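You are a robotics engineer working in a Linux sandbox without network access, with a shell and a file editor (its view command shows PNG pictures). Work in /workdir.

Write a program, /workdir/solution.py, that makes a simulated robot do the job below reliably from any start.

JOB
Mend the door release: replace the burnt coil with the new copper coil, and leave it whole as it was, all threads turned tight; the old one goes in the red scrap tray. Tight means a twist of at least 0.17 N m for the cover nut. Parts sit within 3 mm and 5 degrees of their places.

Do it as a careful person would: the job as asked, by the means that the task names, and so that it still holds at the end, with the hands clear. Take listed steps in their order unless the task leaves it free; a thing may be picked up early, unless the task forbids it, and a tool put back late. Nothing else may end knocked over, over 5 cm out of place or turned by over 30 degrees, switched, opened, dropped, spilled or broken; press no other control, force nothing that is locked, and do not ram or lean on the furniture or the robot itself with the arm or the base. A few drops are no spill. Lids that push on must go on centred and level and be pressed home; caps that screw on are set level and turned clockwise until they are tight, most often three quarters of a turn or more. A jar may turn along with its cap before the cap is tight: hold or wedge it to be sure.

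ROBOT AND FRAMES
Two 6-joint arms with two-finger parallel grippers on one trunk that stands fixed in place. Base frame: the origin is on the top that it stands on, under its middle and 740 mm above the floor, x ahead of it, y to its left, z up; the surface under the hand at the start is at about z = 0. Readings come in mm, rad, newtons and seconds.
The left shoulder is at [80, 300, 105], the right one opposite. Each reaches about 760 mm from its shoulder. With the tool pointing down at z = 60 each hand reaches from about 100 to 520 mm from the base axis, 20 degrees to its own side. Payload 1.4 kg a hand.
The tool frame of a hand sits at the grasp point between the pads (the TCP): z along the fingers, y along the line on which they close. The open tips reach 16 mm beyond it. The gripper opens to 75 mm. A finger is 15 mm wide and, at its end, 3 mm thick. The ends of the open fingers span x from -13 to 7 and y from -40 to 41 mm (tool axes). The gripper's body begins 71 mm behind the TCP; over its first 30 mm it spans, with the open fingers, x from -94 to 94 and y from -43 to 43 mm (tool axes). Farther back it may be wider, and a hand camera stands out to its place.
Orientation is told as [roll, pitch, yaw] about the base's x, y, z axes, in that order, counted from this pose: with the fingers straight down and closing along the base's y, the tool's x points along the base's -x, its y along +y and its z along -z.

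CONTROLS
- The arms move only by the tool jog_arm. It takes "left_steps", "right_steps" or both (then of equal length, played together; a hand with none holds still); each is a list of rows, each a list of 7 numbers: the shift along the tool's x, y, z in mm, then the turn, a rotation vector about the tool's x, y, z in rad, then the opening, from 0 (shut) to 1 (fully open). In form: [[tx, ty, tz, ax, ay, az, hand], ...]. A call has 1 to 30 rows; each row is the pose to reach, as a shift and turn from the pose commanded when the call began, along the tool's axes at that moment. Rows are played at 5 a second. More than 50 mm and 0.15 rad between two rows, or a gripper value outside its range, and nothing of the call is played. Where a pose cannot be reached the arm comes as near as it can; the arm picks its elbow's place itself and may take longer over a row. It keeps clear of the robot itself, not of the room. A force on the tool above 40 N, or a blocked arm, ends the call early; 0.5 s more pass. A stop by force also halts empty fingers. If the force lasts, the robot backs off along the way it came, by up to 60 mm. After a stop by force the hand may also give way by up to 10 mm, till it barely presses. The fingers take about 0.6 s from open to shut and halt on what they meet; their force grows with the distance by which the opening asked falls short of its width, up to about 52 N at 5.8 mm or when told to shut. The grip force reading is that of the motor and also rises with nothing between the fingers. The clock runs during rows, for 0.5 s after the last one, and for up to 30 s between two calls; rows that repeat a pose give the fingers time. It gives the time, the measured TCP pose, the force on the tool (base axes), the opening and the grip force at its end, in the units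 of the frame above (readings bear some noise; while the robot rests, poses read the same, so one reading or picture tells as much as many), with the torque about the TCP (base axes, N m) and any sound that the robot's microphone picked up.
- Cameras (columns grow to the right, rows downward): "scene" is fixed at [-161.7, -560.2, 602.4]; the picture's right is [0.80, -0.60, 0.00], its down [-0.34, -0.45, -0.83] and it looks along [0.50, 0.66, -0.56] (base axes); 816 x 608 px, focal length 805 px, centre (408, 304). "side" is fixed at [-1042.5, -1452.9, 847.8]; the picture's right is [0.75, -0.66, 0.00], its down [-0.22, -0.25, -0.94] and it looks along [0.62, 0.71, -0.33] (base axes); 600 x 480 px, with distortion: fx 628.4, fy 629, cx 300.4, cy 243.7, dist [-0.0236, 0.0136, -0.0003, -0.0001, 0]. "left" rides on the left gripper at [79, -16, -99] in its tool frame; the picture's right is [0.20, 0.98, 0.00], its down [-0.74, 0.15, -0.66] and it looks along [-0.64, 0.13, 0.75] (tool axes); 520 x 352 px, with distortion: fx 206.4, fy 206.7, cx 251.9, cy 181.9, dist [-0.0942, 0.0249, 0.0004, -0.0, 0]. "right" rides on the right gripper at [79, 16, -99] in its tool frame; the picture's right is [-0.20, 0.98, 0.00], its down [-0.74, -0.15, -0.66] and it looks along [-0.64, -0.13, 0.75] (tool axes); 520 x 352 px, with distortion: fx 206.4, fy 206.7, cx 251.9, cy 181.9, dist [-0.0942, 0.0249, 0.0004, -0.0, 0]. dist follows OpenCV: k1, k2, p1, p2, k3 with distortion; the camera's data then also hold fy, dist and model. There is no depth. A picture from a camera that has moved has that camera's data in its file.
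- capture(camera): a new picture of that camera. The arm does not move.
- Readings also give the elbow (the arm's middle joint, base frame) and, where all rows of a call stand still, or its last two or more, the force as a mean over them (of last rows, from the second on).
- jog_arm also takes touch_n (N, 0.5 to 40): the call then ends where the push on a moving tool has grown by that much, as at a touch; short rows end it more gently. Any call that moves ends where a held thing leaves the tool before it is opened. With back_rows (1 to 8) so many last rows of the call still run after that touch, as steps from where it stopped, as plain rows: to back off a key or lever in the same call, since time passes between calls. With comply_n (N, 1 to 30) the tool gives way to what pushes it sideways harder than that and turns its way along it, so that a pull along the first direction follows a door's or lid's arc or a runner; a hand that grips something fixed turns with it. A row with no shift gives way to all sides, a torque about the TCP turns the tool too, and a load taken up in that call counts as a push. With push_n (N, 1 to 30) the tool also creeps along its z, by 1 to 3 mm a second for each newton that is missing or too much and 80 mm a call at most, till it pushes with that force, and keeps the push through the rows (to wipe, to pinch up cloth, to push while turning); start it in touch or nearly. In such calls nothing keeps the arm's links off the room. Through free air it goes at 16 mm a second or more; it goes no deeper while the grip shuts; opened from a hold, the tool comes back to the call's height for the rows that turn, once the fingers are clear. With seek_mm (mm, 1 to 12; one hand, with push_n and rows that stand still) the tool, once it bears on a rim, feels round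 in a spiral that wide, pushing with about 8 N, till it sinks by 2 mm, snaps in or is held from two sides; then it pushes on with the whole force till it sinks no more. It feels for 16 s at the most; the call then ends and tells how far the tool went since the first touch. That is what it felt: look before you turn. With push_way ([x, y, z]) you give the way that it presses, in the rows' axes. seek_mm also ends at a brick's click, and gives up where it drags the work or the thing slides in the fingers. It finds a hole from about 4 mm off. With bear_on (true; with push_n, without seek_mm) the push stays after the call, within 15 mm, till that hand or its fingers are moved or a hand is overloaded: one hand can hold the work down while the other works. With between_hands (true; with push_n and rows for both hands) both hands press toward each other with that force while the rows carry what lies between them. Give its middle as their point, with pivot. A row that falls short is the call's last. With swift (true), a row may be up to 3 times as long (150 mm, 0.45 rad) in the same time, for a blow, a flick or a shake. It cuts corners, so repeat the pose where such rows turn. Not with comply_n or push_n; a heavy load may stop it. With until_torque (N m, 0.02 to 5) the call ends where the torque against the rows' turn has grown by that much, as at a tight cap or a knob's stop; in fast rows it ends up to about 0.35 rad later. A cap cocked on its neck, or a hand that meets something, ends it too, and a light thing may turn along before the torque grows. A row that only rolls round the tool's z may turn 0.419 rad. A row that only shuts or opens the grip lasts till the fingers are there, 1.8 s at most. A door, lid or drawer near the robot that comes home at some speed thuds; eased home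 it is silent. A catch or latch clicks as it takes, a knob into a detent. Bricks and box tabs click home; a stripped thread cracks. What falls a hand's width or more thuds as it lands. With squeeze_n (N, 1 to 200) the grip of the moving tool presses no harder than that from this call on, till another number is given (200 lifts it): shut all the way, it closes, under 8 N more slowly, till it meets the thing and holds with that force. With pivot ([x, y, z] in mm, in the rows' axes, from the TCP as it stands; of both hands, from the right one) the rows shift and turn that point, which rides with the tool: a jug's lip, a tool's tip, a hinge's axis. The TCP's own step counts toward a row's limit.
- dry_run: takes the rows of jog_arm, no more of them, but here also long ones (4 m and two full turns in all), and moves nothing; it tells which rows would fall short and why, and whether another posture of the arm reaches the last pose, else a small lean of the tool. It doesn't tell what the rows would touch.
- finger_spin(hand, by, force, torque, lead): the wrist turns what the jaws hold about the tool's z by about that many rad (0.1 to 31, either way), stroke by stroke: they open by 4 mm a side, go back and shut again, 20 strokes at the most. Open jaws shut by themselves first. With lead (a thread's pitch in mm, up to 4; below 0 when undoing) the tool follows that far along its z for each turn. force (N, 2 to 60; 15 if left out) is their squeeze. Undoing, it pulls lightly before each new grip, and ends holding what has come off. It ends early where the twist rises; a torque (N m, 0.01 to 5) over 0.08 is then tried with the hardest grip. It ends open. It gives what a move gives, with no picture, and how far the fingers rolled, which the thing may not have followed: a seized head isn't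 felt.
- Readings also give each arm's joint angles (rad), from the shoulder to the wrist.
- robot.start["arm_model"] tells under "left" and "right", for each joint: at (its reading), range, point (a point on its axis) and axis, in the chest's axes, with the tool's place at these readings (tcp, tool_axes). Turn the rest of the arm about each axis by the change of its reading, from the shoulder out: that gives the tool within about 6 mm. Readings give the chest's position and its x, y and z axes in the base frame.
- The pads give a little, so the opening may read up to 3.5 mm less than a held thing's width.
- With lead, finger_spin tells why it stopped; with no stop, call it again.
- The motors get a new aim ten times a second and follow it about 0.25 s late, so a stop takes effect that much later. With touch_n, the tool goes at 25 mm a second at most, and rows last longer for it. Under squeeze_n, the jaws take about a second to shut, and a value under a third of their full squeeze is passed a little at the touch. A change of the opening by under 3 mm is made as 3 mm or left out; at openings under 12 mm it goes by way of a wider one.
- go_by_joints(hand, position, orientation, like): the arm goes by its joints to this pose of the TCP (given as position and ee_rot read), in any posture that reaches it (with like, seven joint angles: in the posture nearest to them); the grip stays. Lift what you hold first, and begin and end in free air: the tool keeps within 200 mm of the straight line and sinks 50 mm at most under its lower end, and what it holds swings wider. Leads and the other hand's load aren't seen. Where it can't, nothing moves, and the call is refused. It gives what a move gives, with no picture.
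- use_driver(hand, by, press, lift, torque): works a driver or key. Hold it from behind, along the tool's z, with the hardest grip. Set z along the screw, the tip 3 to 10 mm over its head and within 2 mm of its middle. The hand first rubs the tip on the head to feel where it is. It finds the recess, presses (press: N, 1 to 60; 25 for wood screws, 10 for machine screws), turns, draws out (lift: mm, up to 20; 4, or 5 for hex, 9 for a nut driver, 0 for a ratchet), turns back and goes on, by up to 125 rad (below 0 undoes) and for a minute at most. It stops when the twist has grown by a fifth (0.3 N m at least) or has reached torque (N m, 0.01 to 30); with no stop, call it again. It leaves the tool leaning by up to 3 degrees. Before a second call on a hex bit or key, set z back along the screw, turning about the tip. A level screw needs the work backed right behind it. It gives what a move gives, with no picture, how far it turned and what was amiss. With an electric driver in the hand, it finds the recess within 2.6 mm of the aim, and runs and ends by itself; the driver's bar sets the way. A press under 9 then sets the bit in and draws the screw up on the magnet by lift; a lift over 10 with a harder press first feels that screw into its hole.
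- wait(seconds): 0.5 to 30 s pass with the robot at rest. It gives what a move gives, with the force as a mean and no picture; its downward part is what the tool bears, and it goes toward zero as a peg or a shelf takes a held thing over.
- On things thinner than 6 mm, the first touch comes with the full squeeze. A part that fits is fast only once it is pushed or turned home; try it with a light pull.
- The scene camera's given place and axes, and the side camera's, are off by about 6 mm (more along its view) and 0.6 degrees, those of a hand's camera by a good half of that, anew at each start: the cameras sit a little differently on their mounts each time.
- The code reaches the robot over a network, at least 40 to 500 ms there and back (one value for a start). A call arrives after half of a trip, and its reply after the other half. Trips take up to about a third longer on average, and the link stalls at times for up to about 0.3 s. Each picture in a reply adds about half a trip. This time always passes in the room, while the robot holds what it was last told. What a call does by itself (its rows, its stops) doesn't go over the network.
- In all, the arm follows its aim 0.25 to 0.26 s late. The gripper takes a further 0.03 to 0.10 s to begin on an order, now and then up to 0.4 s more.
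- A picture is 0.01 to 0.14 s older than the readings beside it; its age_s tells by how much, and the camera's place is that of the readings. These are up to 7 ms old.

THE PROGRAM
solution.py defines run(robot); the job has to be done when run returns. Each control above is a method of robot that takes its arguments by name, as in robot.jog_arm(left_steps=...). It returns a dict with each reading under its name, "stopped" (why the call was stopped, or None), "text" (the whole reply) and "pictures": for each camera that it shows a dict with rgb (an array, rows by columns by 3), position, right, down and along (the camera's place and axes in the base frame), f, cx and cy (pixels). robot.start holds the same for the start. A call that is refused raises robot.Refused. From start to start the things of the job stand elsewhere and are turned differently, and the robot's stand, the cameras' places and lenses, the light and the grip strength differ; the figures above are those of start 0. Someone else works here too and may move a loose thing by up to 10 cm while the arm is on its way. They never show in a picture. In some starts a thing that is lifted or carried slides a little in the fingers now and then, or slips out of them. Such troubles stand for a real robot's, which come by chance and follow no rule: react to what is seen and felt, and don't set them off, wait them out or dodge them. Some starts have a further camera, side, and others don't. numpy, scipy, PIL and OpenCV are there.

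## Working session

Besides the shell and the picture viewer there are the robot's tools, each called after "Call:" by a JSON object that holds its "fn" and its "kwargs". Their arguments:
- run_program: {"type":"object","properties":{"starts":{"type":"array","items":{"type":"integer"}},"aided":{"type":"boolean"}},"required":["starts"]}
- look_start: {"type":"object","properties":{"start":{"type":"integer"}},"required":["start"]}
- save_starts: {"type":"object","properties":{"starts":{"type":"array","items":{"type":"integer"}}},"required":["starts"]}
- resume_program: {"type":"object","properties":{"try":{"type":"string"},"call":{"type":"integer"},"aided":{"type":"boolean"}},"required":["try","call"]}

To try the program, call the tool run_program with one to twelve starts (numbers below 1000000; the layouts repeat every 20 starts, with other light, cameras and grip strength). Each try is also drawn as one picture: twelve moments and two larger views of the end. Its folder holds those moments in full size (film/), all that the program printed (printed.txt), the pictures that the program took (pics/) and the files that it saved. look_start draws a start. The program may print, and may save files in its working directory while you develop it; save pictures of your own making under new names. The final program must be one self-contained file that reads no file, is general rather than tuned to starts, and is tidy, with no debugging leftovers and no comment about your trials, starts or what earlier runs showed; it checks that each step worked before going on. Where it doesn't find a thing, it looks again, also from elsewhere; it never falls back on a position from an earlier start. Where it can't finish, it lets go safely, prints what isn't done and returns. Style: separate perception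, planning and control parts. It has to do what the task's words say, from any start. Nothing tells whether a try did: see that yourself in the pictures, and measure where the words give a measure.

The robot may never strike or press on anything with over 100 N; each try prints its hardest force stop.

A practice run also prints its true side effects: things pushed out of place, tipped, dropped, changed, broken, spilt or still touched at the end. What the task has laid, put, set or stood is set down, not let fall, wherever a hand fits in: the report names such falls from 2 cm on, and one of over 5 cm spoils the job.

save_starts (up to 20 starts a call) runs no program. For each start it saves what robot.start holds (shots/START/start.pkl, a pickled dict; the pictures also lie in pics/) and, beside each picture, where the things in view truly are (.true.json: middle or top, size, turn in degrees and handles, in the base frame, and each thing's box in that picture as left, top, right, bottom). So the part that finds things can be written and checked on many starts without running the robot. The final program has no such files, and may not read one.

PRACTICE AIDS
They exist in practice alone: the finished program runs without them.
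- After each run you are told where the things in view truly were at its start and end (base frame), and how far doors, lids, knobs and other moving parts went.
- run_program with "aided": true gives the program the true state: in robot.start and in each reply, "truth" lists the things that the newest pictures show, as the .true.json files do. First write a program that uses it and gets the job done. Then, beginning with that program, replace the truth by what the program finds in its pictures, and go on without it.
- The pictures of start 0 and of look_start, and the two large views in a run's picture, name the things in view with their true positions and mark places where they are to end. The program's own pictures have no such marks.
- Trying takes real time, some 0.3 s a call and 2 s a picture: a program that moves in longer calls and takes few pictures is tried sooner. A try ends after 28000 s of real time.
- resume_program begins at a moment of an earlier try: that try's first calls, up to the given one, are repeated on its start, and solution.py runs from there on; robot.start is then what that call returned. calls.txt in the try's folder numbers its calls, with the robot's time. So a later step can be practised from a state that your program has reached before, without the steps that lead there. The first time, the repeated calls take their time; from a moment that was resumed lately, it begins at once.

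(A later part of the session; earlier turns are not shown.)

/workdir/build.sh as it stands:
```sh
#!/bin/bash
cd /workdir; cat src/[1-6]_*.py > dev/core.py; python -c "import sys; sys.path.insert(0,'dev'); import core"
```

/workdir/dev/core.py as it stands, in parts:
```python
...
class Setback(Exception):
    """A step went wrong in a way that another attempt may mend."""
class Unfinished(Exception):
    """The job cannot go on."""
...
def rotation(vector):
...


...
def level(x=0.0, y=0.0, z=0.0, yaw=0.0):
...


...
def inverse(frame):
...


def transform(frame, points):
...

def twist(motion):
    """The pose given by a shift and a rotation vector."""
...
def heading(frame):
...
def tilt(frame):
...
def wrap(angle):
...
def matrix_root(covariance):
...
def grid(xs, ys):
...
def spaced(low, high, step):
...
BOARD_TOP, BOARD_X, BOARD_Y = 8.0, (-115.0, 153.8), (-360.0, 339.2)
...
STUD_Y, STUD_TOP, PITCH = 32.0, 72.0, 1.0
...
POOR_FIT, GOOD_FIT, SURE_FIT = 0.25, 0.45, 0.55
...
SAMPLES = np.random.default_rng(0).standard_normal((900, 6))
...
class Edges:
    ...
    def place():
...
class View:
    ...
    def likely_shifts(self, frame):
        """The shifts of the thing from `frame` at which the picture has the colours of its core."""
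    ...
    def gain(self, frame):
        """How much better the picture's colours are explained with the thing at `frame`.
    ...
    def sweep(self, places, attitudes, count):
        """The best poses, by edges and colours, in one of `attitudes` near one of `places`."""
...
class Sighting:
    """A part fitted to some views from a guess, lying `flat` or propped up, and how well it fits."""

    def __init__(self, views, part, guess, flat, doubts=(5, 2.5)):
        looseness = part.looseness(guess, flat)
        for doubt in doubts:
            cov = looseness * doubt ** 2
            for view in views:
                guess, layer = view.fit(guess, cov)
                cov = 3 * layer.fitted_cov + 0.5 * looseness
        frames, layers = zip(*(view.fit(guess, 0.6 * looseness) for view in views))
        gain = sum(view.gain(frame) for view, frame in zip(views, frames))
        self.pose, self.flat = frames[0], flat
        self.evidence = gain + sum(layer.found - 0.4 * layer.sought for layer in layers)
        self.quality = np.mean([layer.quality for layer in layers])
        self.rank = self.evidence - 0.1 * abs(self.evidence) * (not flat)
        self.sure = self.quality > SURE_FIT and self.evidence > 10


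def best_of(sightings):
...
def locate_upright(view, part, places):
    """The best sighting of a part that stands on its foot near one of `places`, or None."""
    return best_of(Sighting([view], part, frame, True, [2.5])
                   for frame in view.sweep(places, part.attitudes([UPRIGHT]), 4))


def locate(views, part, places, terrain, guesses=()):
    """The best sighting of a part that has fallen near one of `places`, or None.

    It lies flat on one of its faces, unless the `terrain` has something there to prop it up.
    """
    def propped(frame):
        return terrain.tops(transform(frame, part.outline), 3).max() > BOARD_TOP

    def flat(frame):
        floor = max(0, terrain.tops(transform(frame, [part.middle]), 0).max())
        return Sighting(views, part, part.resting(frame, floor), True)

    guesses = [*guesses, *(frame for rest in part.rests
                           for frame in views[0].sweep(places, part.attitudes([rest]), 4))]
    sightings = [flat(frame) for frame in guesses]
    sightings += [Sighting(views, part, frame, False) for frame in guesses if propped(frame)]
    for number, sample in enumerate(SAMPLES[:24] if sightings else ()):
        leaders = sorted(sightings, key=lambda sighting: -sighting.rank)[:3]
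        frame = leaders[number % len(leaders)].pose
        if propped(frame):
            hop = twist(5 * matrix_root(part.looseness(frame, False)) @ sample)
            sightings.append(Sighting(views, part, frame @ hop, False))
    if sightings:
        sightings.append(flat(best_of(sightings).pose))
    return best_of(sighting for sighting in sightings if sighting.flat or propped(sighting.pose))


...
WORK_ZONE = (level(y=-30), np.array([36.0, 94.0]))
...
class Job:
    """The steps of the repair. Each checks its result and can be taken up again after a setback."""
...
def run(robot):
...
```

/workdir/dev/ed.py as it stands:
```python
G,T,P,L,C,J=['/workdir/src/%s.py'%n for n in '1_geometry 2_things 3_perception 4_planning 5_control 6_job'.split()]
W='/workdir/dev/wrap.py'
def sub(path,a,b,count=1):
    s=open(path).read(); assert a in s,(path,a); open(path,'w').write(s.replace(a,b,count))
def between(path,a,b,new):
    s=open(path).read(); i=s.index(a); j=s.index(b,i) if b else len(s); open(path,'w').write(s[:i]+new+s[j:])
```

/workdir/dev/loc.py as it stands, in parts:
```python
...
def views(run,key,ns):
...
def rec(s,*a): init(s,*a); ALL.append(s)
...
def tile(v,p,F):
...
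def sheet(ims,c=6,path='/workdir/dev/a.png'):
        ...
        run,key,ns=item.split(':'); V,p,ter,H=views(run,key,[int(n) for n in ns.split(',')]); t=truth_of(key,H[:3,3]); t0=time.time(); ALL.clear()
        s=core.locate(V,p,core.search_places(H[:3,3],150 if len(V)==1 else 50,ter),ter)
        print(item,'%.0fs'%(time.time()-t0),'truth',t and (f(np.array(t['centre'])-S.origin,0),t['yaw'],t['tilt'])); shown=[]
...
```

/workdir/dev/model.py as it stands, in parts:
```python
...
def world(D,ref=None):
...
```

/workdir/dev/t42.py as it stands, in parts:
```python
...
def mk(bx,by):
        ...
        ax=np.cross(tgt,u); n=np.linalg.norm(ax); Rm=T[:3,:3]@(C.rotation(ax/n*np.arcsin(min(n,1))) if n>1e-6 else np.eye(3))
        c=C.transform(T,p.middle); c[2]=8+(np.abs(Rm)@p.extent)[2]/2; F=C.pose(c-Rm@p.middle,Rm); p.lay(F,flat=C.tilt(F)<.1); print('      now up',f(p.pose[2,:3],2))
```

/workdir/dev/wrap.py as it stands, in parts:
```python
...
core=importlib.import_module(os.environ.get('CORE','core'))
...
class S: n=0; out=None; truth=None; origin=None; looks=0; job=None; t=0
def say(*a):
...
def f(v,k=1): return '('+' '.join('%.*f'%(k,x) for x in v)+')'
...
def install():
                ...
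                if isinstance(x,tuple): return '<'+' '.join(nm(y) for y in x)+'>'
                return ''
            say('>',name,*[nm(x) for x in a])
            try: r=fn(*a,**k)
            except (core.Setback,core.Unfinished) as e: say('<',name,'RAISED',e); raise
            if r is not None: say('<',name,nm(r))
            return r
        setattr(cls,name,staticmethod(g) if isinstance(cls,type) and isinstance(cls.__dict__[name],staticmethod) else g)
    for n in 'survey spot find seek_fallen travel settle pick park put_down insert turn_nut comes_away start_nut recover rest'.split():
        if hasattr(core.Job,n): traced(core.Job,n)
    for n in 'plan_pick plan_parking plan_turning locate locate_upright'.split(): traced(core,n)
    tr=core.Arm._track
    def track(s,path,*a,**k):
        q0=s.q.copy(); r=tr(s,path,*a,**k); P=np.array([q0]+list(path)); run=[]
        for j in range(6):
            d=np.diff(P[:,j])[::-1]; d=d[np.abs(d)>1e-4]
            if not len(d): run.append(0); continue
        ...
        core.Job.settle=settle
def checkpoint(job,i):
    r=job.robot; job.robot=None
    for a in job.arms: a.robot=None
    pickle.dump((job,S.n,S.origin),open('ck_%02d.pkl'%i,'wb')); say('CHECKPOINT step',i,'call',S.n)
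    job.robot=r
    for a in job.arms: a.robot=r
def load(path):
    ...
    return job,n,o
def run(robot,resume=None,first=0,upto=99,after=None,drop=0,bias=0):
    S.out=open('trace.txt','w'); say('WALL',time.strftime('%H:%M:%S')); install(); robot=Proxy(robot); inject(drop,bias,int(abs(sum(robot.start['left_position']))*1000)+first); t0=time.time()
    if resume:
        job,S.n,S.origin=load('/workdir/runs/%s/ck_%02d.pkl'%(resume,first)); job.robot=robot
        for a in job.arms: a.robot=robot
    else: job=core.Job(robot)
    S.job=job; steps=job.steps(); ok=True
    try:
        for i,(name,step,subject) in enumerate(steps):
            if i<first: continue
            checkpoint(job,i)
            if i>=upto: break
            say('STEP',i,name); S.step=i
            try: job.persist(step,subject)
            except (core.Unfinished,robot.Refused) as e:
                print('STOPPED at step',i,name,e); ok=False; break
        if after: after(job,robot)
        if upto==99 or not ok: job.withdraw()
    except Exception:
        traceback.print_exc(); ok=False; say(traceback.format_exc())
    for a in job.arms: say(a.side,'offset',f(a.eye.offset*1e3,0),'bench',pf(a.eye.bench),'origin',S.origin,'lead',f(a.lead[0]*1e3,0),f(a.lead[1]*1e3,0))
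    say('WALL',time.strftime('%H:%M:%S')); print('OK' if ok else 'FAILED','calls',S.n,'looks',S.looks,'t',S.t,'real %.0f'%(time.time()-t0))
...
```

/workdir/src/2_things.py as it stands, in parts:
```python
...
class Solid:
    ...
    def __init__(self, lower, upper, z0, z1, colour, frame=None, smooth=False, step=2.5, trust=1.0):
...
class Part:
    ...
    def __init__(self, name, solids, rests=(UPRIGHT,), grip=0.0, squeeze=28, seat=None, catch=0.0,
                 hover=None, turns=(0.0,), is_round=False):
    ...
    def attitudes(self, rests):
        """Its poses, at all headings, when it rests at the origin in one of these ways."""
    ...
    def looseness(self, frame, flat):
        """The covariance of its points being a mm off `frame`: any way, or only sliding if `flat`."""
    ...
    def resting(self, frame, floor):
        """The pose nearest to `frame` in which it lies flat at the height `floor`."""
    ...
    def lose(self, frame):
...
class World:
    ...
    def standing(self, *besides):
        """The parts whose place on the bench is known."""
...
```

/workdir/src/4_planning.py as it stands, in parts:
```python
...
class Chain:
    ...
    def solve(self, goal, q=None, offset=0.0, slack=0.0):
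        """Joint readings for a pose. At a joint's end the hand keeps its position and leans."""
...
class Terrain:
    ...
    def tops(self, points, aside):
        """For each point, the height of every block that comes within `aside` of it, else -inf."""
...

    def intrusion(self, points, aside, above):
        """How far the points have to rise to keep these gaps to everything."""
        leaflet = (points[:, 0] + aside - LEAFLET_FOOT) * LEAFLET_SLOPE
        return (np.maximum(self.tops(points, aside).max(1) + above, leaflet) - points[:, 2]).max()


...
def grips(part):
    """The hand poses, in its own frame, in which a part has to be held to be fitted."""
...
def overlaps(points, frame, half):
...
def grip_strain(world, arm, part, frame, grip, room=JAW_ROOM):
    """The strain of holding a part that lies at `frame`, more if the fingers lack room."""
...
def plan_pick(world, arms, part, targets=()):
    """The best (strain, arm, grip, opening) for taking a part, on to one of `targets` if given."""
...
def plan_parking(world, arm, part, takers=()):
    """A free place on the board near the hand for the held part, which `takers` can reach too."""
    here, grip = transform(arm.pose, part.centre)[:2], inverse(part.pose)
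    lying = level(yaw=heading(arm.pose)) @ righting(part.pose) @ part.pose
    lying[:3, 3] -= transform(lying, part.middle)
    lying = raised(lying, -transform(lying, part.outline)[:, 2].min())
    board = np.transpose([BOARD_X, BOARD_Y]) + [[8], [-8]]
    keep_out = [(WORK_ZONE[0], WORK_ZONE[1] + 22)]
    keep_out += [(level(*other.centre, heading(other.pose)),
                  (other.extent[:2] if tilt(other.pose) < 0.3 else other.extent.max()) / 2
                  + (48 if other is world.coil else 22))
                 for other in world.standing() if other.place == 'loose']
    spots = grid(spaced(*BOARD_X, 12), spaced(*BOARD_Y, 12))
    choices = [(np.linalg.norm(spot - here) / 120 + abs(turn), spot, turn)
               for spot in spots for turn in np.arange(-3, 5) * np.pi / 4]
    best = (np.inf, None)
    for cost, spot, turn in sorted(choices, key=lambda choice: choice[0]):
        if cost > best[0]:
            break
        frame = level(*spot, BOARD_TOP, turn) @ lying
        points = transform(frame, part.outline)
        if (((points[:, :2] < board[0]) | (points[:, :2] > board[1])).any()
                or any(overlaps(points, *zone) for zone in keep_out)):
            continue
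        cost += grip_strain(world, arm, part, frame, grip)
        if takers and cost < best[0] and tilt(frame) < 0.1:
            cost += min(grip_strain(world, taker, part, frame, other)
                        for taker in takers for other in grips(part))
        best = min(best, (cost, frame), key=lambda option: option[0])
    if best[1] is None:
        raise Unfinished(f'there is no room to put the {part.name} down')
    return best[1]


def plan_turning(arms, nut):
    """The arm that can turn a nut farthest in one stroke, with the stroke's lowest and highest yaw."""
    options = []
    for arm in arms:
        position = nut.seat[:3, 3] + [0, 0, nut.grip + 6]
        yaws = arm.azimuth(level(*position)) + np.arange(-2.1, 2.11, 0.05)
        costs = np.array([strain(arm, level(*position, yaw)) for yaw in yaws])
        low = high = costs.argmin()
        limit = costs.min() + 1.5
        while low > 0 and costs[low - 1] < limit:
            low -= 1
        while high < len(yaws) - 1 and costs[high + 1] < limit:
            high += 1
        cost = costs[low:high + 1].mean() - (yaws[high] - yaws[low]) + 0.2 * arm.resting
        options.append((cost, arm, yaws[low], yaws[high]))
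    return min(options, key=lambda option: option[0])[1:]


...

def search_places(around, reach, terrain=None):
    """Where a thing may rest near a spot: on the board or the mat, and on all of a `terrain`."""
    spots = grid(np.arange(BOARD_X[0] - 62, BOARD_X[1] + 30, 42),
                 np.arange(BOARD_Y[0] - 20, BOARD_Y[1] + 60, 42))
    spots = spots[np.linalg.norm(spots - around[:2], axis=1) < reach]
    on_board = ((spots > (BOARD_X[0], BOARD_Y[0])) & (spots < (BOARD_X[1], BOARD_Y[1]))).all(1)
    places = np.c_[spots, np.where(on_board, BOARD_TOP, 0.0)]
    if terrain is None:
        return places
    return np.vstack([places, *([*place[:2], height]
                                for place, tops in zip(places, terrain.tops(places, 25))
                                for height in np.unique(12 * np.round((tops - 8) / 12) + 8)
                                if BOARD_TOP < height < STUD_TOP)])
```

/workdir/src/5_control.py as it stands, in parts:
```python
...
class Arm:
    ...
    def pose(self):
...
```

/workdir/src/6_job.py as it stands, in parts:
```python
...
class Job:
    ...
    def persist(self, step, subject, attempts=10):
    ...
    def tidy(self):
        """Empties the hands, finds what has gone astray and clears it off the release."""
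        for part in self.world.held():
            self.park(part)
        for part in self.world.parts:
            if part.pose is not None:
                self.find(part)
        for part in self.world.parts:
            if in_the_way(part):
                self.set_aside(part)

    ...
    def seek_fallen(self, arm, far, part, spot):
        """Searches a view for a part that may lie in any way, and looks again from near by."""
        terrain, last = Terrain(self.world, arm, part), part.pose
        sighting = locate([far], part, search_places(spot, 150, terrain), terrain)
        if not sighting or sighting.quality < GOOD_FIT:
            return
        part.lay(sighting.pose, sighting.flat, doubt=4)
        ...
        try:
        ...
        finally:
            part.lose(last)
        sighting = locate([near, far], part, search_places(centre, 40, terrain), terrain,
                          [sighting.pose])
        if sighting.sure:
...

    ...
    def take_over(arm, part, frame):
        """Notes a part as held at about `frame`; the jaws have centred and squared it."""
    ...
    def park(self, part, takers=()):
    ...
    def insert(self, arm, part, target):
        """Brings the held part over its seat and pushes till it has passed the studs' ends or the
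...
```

View /workdir/dev/a.png

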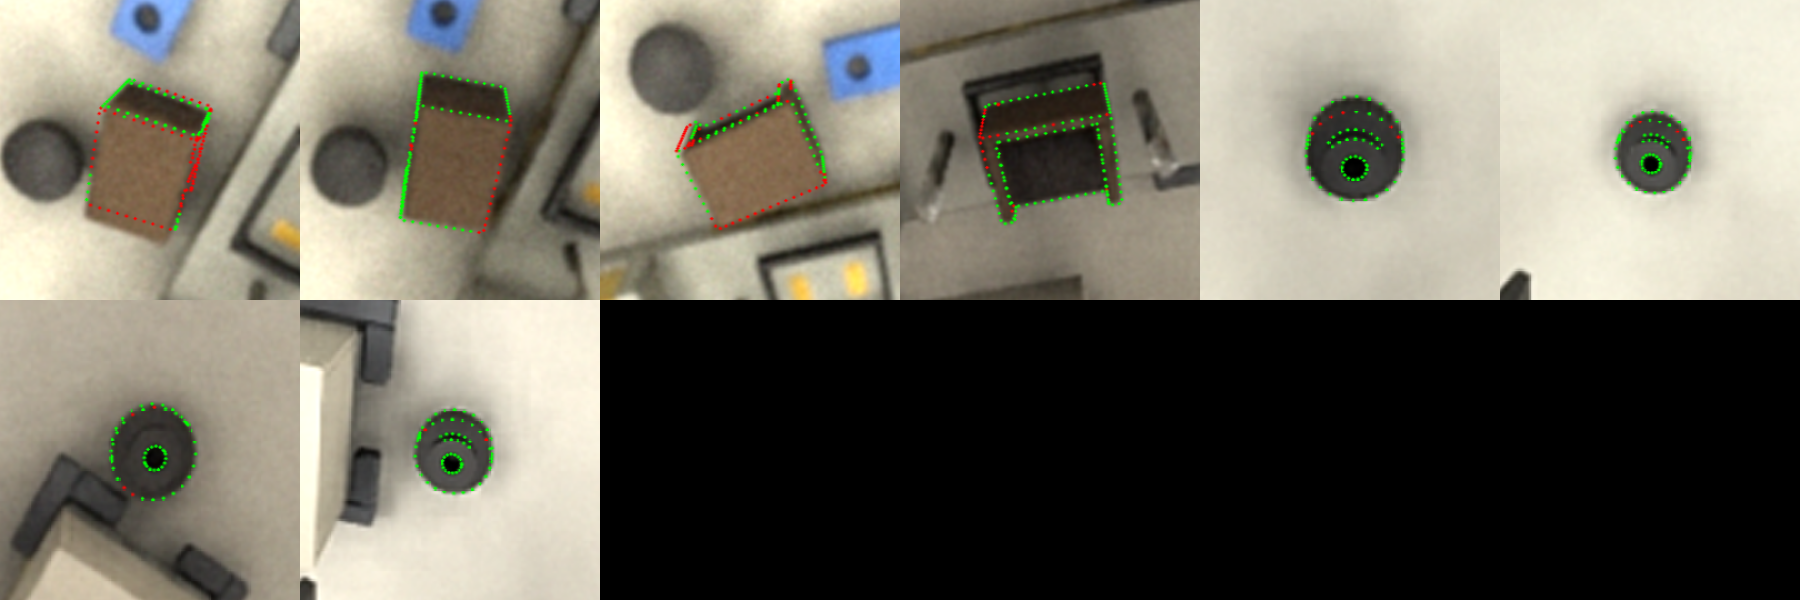

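```bash
cd /workdir; export OMP_NUM_THREADS=1; PYTHONPATH=dev python3 - <<'E'
from ed import *
s=open(L).read(); i=s.index("def search_places("); open(L,'w').write(s[:i]+'''def search_places(around, reach):
    """A grid of places near a spot, on the board and on the mat."""
    spots = grid(np.arange(BOARD_X[0] - 62, BOARD_X[1] + 30, 42),
                 np.arange(BOARD_Y[0] - 20, BOARD_Y[1] + 60, 42))
    spots = spots[np.linalg.norm(spots - around[:2], axis=1) < reach]
    on_board = ((spots > (BOARD_X[0], BOARD_Y[0])) & (spots < (BOARD_X[1], BOARD_Y[1]))).all(1)
    return np.c_[spots, np.where(on_board, BOARD_TOP, 0.0)]


''')
sub(L,"    def intrusion(self, points, aside, above):",'''    def perches(self, places):
        """The places above these at which something could lie on top of something else."""
        return [[*place[:2], height] for place, tops in zip(places, self.tops(places, 25))
                for height in np.unique(12 * np.round((tops - 8) / 12) + 8)
                if BOARD_TOP < height < STUD_TOP]

    def intrusion(self, points, aside, above):''')
sub(P,"""    guesses = [*guesses, *(frame for rest in part.rests
                           for frame in views[0].sweep(places, part.attitudes([rest]), 4))]
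""","""    guesses = list(guesses)
    for rest, spots in itertools.product(part.rests, (places, terrain.perches(places))):
        guesses += views[0].sweep(spots, part.attitudes([rest]), 3)
""")
sub(J,"search_places(spot, 150, terrain), terrain)","search_places(spot, 150), terrain)")
sub(J,"""search_places(centre, 40, terrain), terrain,
                          [sighting.pose])""","search_places(centre, 45), terrain, [sighting.pose])")
sub(J,"        if not sighting or sighting.quality < GOOD_FIT:\n","        if not sighting or sighting.quality < POOR_FIT or sighting.evidence < 10:\n")
sub(J,"""            self.park(part)
        for part in self.world.parts:
            if part.pose is not None:""","""            self.park(part)
            part.lose(part.pose)
        for part in self.world.parts:
            if part.pose is not None:""")
sub(W,"    for n in 'survey spot","""    rec=core.Job.recover
    def recover(s):
        checkpoint(s,S.step,'ck_r%04d.pkl'%S.n); return rec(s)
    core.Job.recover=recover
    for n in 'survey spot""")
sub(W,"def checkpoint(job,i):","def checkpoint(job,i,name=None):")
sub(W,"open('ck_%02d.pkl'%i,'wb')); say('CHECKPOINT step',i,'call',S.n)","open(name or 'ck_%02d.pkl'%i,'wb')); say('RECOVER step' if name else 'CHECKPOINT step',i,'call',S.n)")
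sub(W,"def run(robot,resume=None,first=0,upto=99,after=None,drop=0,bias=0):","def run(robot,resume=None,first=0,upto=99,after=None,drop=0,bias=0,at=None):")
sub(W,"load('/workdir/runs/%s/ck_%02d.pkl'%(resume,first))","load('/workdir/runs/%s/ck_%s.pkl'%(resume,'r%04d'%at if at else '%02d'%first))")
sub(W,"            try: job.persist(step,subject)\n","""            try:
                if at and i==first:
                    first_try=[1]; real=step
                    def step(x):
                        if first_try: first_try.pop(); raise core.Setback('resumed')
                        return real(x)
                job.persist(step,subject)
""")
E
./build.sh; sed -i 's/150 if len(V)==1 else 50,ter),ter)/150 if len(V)==1 else 50),ter)/' dev/loc.py; sed -i 's/p.lay(F,flat=C.tilt(F)<.1)/p.lay(F)/' dev/t42.py
python3 dev/loc.py 025_start46:burnt:237 025_start46:burnt:245,243 025_start53:burnt:259 024_start30:cover:346 > /tmp/a0 & python3 dev/t42.py 1 | cut -c1-170 | head -32; wait; cat /tmp/a0
```

```text
coil (1.5707963267948966, 0, 0) (np.int64(285), np.int64(10)) at (70 116 21) up (0.00 1.00 0.00)
   pick right cost 10.5 (71.9 108.9 31.7)(-0.0 -34.4 105.0) open 57 tilt in hand 56 0.1s park (107 67 25) tilt 20 hand (100.5 70.4 35.8)(0.0 35.5 150.0) strain 0.1 2.4s
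      now up (0.00 0.00 1.00)
   pick left cost 0.2 (107.1 66.6 36.0)(0.0 0.0 -120.0) open 47 tilt in hand 0 0.0s well held
coil (0, 1.5707963267948966, 0) (np.int64(235), np.int64(110)) at (70 65 26) up (-1.00 0.00 0.00)
   pick left cost 13.1 (70.0 64.9 39.1)(0.0 0.0 -108.0) open 48 tilt in hand 90 0.1s park (119 67 30) tilt 38 hand (109.7 62.0 38.0)(51.6 -0.0 -63.0) strain 0.0 13.4s
      now up (-0.00 -0.00 1.00)
   pick left cost 6.7 (117.0 70.1 34.0)(-0.0 -17.2 -63.0) open 57 tilt in hand 17 0.2s park (95 67 22) tilt 0 hand (93.6 70.1 34.0)(-0.0 -17.2 -63.0) strain 0.1 0.5s
      now up (-0.00 -0.00 1.00)
   pick left cost 0.2 (95.4 66.6 36.0)(0.0 0.0 27.0) open 47 tilt in hand 0 0.0s well held
coil (3.141592653589793, 0, 0) (np.int64(335), np.int64(10)) at (70 106 22) up (0.00 0.00 -1.00)
   pick left cost 25.6 (73.7 112.6 32.3)(-0.0 34.4 60.0) open 47 tilt in hand 146 0.2s park (95 126 30) tilt 110 hand (91.6 119.3 40.3)(-0.0 -35.5 60.0) strain 0.2 0.2s
      now up (1.00 0.00 -0.00)
   pick left cost 12.9 (95.4 125.9 39.1)(0.0 0.0 -30.0) open 48 tilt in hand 90 0.1s park (84 114 30) tilt 38 hand (78.6 105.2 38.0)(51.6 -0.0 -30.0) strain 0.3 14.1s
      now up (0.00 0.00 1.00)
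   pick left cost 0.2 (83.7 114.0 36.0)(0.0 0.0 60.0) open 47 tilt in hand 0 0.0s well held
nutA (1.5707963267948966, 0, 0) (np.int64(285), np.int64(10)) at (70 42 20) up (0.00 1.00 0.00)
   pick left cost 12.8 (67.7 45.3 32.3)(0.0 -17.2 -54.0) open 45 tilt in hand 73 0.2s park (84 138 22) tilt 37 hand (82.5 130.3 32.1)(-0.0 35.5 -99.0) strain 0.2 1.8s
      now up (0.00 -0.00 1.00)
   pick left cost 0.1 (83.7 137.7 27.5)(0.0 0.0 -39.0) open 45 tilt in hand 0 0.3s well held
nutA (3.141592653589793, 0, 0) (np.int64(335), np.int64(110)) at (70 83 16) up (0.00 0.00 -1.00)
   pick left cost 24.7 (70.0 90.4 26.7)(0.0 -34.4 -90.0) open 45 tilt in hand 146 0.6s park (72 102 22) tilt 110 hand (72.0 94.6 32.5)(-0.0 35.5 -90.0) strain 0.1 0.2s
      now up (1.00 -0.00 -0.00)
   pick left cost 10.5 (72.0 109.5 30.6)(-0.0 34.4 90.0) open 45 tilt in hand 56 0.2s park (84 150 20) tilt 20 hand (83.7 142.0 30.2)(0.0 -35.5 90.0) strain 0.2 0.5s
      now up (-0.00 0.00 1.00)
   pick left cost 0.1 (83.7 149.6 27.5)(0.0 0.0 -0.0) open 45 tilt in hand 0 0.5s well held
bar (1.5707963267948966, 0, 0) (np.int64(335), np.int64(-90)) at (70 103 16) up (0.00 1.00 0.00)
   pick left cost 13.1 (70.0 103.1 29.0)(0.0 0.0 49.1) open 30 tilt in hand 90 0.0s park (72 126 17) tilt 38 hand (64.3 132.6 24.6)(-51.6 -0.0 49.1) strain 0.1 6.2s
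      now up (0.00 0.00 1.00)
   pick left cost 6.1 (72.0 125.9 25.5)(0.0 0.0 49.1) open 37 tilt in hand 0 0.1s well held
cover (1.5707963267948966, 0, 0) (np.int64(235), np.int64(-90)) at (95 51 35) up (0.00 1.00 0.00)
   pick left cost 13.0 (95.0 50.7 48.0)(0.0 0.0 -14.8) open 63 tilt in hand 90 0.0s 
025_start46:burnt:237 25s truth ('(-50 -12 22)', -80.0, 180)
   ev58 q0.41 flat (-50.3 -6.9 26.1) up (-1.00 0.00 0.00) z (0.2 -1.0 0.0) #12
   ev57 q0.42 free (-45.1 -2.5 31.4) up (-0.08 0.09 -0.99) z (0.1 0.1 -1.0) #39
   ev49 q0.38 flat (-45.9 -6.8 21.6) up (-0.00 0.00 -1.00) z (0.0 -0.0 -1.0) #21
025_start46:burnt:245,243 11s truth ('(-50 -12 22)', -80.0, 180)
   ev176 q0.70 flat (-50.7 -12.6 21.6) up (0.00 0.00 -1.00) z (0.0 0.0 -1.0) #60
   ev137 q0.49 flat (-51.9 -7.2 26.1) up (-1.00 -0.00 0.00) z (0.2 -1.0 0.0) #12
   ev144 q0.47 free (-51.9 -8.7 35.7) up (0.10 0.01 -1.00) z (-0.0 0.1 -1.0) #58
025_start53:burnt:259 25s truth ('(23 10 39)', -90.0, 128)
   ev88 q0.79 free (16.3 14.3 51.0) up (-0.86 0.51 -0.04) z (0.0 -1.0 -0.0) #63
   ev65 q0.59 free (11.0 6.3 52.1) up (-0.95 0.29 0.11) z (-0.1 -1.0 0.1) #61
   ev55 q0.53 flat (26.3 10.0 33.0) up (0.00 1.00 0.00) z (1.0 -0.0 0.0) #10
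024_start30:cover:346 45s truth ('(-58 125 29)', -92.0, 0)
   ev40 q0.84 flat (-57.9 125.1 29.0) up (0.00 0.00 1.00) z (0.0 0.0 1.0) #1
   ev3 q0.44 free (-37.8 87.4 47.4) up (-0.02 1.00 -0.07) z (-0.1 -1.0 -0.1) #16
   ev2 q0.45 free (-34.7 2.6 30.5) up (0.04 0.98 -0.21) z (1.0 -0.0 -0.2) #15Traceback (most recent call last):
  File "/workdir/dev/t42.py", line 20, in <module>
    T=C.plan_parking(w,arm,p,j.arms); Hp=T@C.inverse(p.pose); route=C.plan_route(w,arm,Hp,0); arm.held=None
  File "/workdir/dev/core.py", line 1237, in plan_parking
    raise Unfinished(f'there is no room to put the {part.name} down')
core.Unfinished: there is no room to put the cover down
```

```bash
cd /workdir; export OMP_NUM_THREADS=1; cat > dev/t46.py <<'E'
import sys; sys.path.insert(0,'/workdir/dev')
from loc import *
C=core
V,p,ter,H=views('025_start46','burnt',[237]); v=V[0]
F=p.resting(C.level(-50,-12,36,np.radians(-80))@C.pose([0,0,0],C.rotation(C.UPSIDE_DOWN)),8)
s=C.Sighting(V,p,F,True,[1.5]); print(s.evidence,s.quality,f(C.transform(s.pose,p.middle)),v.gain(s.pose),len(v.likely_shifts(F)))
ims=[tile(v,p,s.pose)]
s=C.Sighting(V,p,F,True); print(s.evidence,s.quality,f(C.transform(s.pose,p.middle)),v.gain(s.pose))
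for F in v.sweep(C.search_places(H[:3,3],150),p.attitudes([C.UPSIDE_DOWN]),5): print(f(C.transform(F,p.middle)),np.degrees(np.arctan2(F[1,0],F[0,0])),v.gain(F)); ims.append(tile(v,p,F))
sheet(ims)
sys.argv=['',1]
src=open('/workdir/dev/t42.py').read().split('rng=')[0]; exec(src)
j,w=mk(235,-90); p=w.cover; p.lay(C.level(95,51,8)@p.attitudes([C.ON_SIDE])[3]); cost,arm,grip,op=C.plan_pick(w,j.arms,p); arm.q=arm.solve(p.pose@grip); j.take_over(arm,p,C.inverse(arm.pose)@p.pose); print(p.pose,arm.pose)
E
python3 dev/t46.py
```

```text
67.45755791400235 0.5027773034352707 (-50.1 -12.5 21.6) 57.00395370743539 225
45.271042859748675 0.42143795161564673 (-40.1 -11.6 21.6) 42.86988309729065
(-45.0 -5.0 21.6) 14.999999999999998 48.60866975548233
(-45.0 -5.0 21.6) 180.0 48.183565739409616
(-51.0 -11.0 21.6) 105.0 55.333538921926284
(-39.0 -11.0 21.6) 90.0 39.62788479811568
(-48.0 -8.0 21.6) 165.0 50.3898709464217
[[  1.    -0.    -0.     0.  ]
 [ -0.    -0.    -1.    21.01]
 [  0.     1.     0.   -13.  ]
 [  0.     0.     0.     1.  ]] [[ 0.92 -0.4   0.   95.  ]
 [ 0.4   0.92 -0.   51.  ]
 [-0.    0.    1.   48.  ]
 [ 0.    0.    0.    1.  ]]
```

View /workdir/dev/a.png

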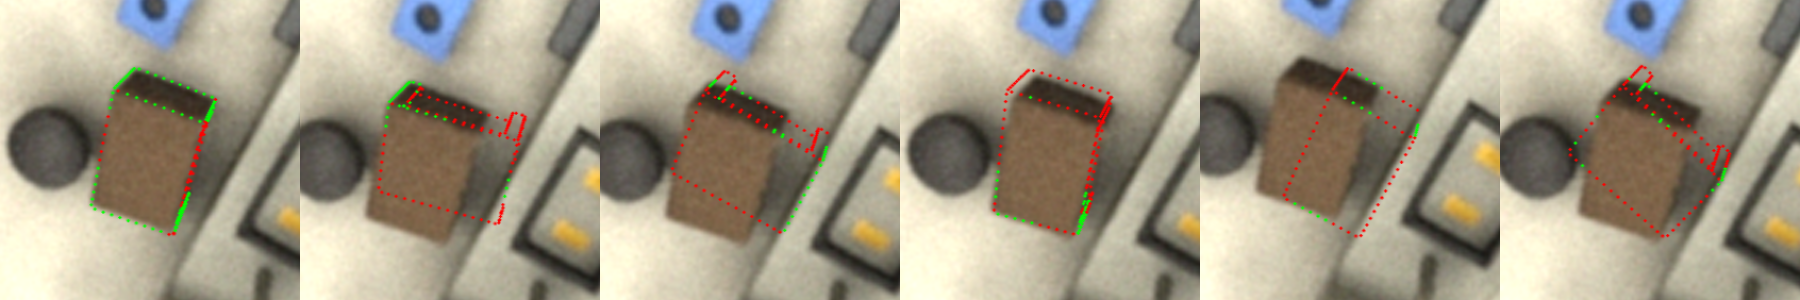

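```bash
cd /workdir; export OMP_NUM_THREADS=1; PYTHONPATH=dev python3 - <<'E'
from ed import *
sub(P,"def __init__(self, views, part, guess, flat, doubts=(5, 2.5)):","def __init__(self, views, part, guess, flat, doubts=(2.2,)):")
sub(P,"Sighting([view], part, frame, True, [2.5])","Sighting([view], part, frame, True)")
between(P,"    sightings = [flat(frame) for frame in guesses]\n","    return best_of(sighting for",'''    sightings = [flat(frame) for frame in guesses]
    sightings += [Sighting(views, part, frame, False, (5, 2.5)) for frame in guesses if propped(frame)]
    for number, sample in enumerate(SAMPLES[:30] if sightings else ()):
        leaders = sorted(sightings, key=lambda sighting: -sighting.rank)[:3]
        frame = leaders[number % len(leaders)].pose
        frame = frame @ twist(4 * matrix_root(part.looseness(frame, False)) @ sample)
        free = propped(frame) and number % 4
        sightings.append(Sighting(views, part, frame, False, (4, 2.2)) if free else flat(frame))
''')
between(L,"    board = np.transpose([BOARD_X, BOARD_Y])","def plan_turning(",'''    board = np.transpose([BOARD_X, BOARD_Y]) + [[8], [-8]]
    keep_out = [WORK_ZONE]
    keep_out += [(level(*other.centre, heading(other.pose)),
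                  (other.extent[:2] if tilt(other.pose) < 0.3 else other.extent.max()) / 2
                  + 26 * (other is world.coil))
                 for other in world.standing() if other.place == 'loose']
    squaring = wrap(np.arange(4) * np.pi / 2 - np.arctan2(lying[1, 0], lying[0, 0]))
    turns = np.r_[np.arange(-3, 5) * np.pi / 4, squaring[np.abs(np.sin(4 * squaring)) > 0.2]]
    choices = [(np.linalg.norm(spot - here) / 120 + abs(turn) + 6 * (gap < 22), spot, turn, gap)
               for spot in grid(spaced(*BOARD_X, 12), spaced(*BOARD_Y, 12))
               for turn in turns for gap in (22, 8)]
    best = (np.inf, None)
    for cost, spot, turn, gap in sorted(choices, key=lambda choice: choice[0]):
        if cost > best[0]:
            break
        frame = level(*spot, BOARD_TOP, turn) @ lying
        points = transform(frame, part.outline)
        if (((points[:, :2] < board[0]) | (points[:, :2] > board[1])).any()
                or any(overlaps(points, zone, half + gap) for zone, half in keep_out)
                or in_work_zone(points)):
            continue
        cost += grip_strain(world, arm, part, frame, grip)
        if takers and cost < best[0] and tilt(frame) < 0.1:
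            cost += min(grip_strain(world, taker, part, frame, other)
                        for taker in takers for other in grips(part))
        best = min(best, (cost, frame), key=lambda option: option[0])
    if best[1] is None:
        raise Unfinished(f'there is no room to put the {part.name} down')
    return best[1]


''')
sub(L,"""    keep_out = [WORK_ZONE]
    keep_out += [(level(*other.centre, heading(other.pose)),
                  (other.extent[:2] if tilt(other.pose) < 0.3 else other.extent.max()) / 2
                  + 26 * (other is world.coil))
                 for other in world.standing() if other.place == 'loose']
""","""    others = [(level(*other.centre, heading(other.pose)),
               (other.extent[:2] if tilt(other.pose) < 0.3 else other.extent.max()) / 2
               + 26 * (other is world.coil))
              for other in world.standing() if other.place == 'loose']
""")
sub(L,"""                or any(overlaps(points, zone, half + gap) for zone, half in keep_out)
                or in_work_zone(points)):""","""                or overlaps(points, WORK_ZONE[0], WORK_ZONE[1] + 22)
                or any(overlaps(points, zone, half + gap) for zone, half in others)):""")
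E
./build.sh
python3 dev/loc.py 025_start46:burnt:237 025_start46:burnt:245,243 025_start53:burnt:259 025_start53:burnt:261,259 024_start30:cover:374 > /tmp/a0 & python3 dev/t42.py 1 | cut -c1-170 | tail -9; wait; cat /tmp/a0
```

```text
   pick left cost 6.1 (72.0 125.9 25.5)(0.0 0.0 49.1) open 37 tilt in hand 0 0.1s well held
cover (1.5707963267948966, 0, 0) (np.int64(235), np.int64(-90)) at (95 51 35) up (0.00 1.00 0.00)
   pick left cost 13.0 (95.0 50.7 48.0)(0.0 0.0 -14.8) open 63 tilt in hand 90 0.0s park (107 67 41) tilt 38 hand (96.9 66.6 49.3)(51.6 -0.0 -90.0) strain 0.1 0.4s
      now up (0.00 0.00 1.00)
   pick left cost 6.1 (107.1 66.6 42.0)(0.0 0.0 -90.0) open 75 tilt in hand 0 0.1s well held
burnt (0, 1.5707963267948966, 0) (np.int64(285), np.int64(10)) at (70 56 26) up (-1.00 0.00 0.00)
   pick right cost 11.4 (63.0 54.0 36.9)(0.0 -34.4 18.0) open 47 tilt in hand 56 0.1s park (84 55 27) tilt 20 hand (86.0 47.6 37.6)(-0.0 35.5 -72.0) strain 0.2 2.6s
      now up (0.00 -0.00 1.00)
   pick left cost 0.1 (83.7 54.8 36.0)(0.0 0.0 -72.0) open 47 tilt in hand 0 0.1s well held
025_start46:burnt:237 25s truth ('(-50 -12 22)', -80.0, 180)
   ev69 q0.52 flat (-50.0 -12.5 21.6) up (0.00 0.00 -1.00) z (-0.0 0.0 -1.0) #41
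   ev58 q0.42 flat (-50.4 -6.9 26.1) up (-1.00 0.00 0.00) z (0.2 -1.0 0.0) #13
   ev60 q0.45 free (-51.6 -8.6 30.5) up (-0.17 -0.13 -0.98) z (-0.1 -0.2 -1.0) #42
025_start46:burnt:245,243 10s truth ('(-50 -12 22)', -80.0, 180)
   ev176 q0.70 flat (-50.7 -12.6 21.6) up (0.00 0.00 -1.00) z (-0.0 -0.0 -1.0) #48
   ev137 q0.49 flat (-51.9 -7.2 26.1) up (-1.00 0.00 0.00) z (0.2 -1.0 0.0) #12
   ev137 q0.48 free (-47.5 -9.3 30.1) up (-0.06 0.34 -0.94) z (0.3 0.0 -0.9) #42
025_start53:burnt:259 24s truth ('(23 10 39)', -90.0, 128)
   ev78 q0.67 free (12.1 14.2 48.9) up (-0.97 0.26 -0.03) z (0.0 -1.0 -0.0) #51
   ev77 q0.61 free (9.5 11.8 54.3) up (-0.95 0.27 -0.18) z (0.1 -1.0 -0.2) #77
   ev71 q0.61 free (15.3 8.7 52.6) up (-0.82 0.51 0.26) z (-0.2 -1.0 0.3) #59
025_start53:burnt:261,259 13s truth ('(23 10 39)', -90.0, 128)
   ev144 q0.61 free (23.9 9.3 36.9) up (-0.02 0.62 0.78) z (0.6 0.0 0.8) #55
   ev120 q0.43 free (18.4 10.2 38.2) up (-0.01 0.13 -0.99) z (0.1 -0.0 -1.0) #47
   ev100 q0.40 free (18.0 15.5 43.7) up (-0.99 -0.03 -0.12) z (-1.0 0.0 -0.1) #41
024_start30:cover:374 58s truth ('(-2 0 44)', -90.0, 6)
   ev60 q0.89 free (-2.3 0.2 44.3) up (0.00 0.12 0.99) z (0.1 -0.0 1.0) #29
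   ev41 q0.74 free (-7.7 4.8 67.8) up (-0.07 1.00 -0.07) z (1.0 0.0 -0.1) #22
   ev29 q0.66 free (-7.3 5.6 71.0) up (0.07 1.00 0.06) z (-1.0 -0.0 0.1) #23
```

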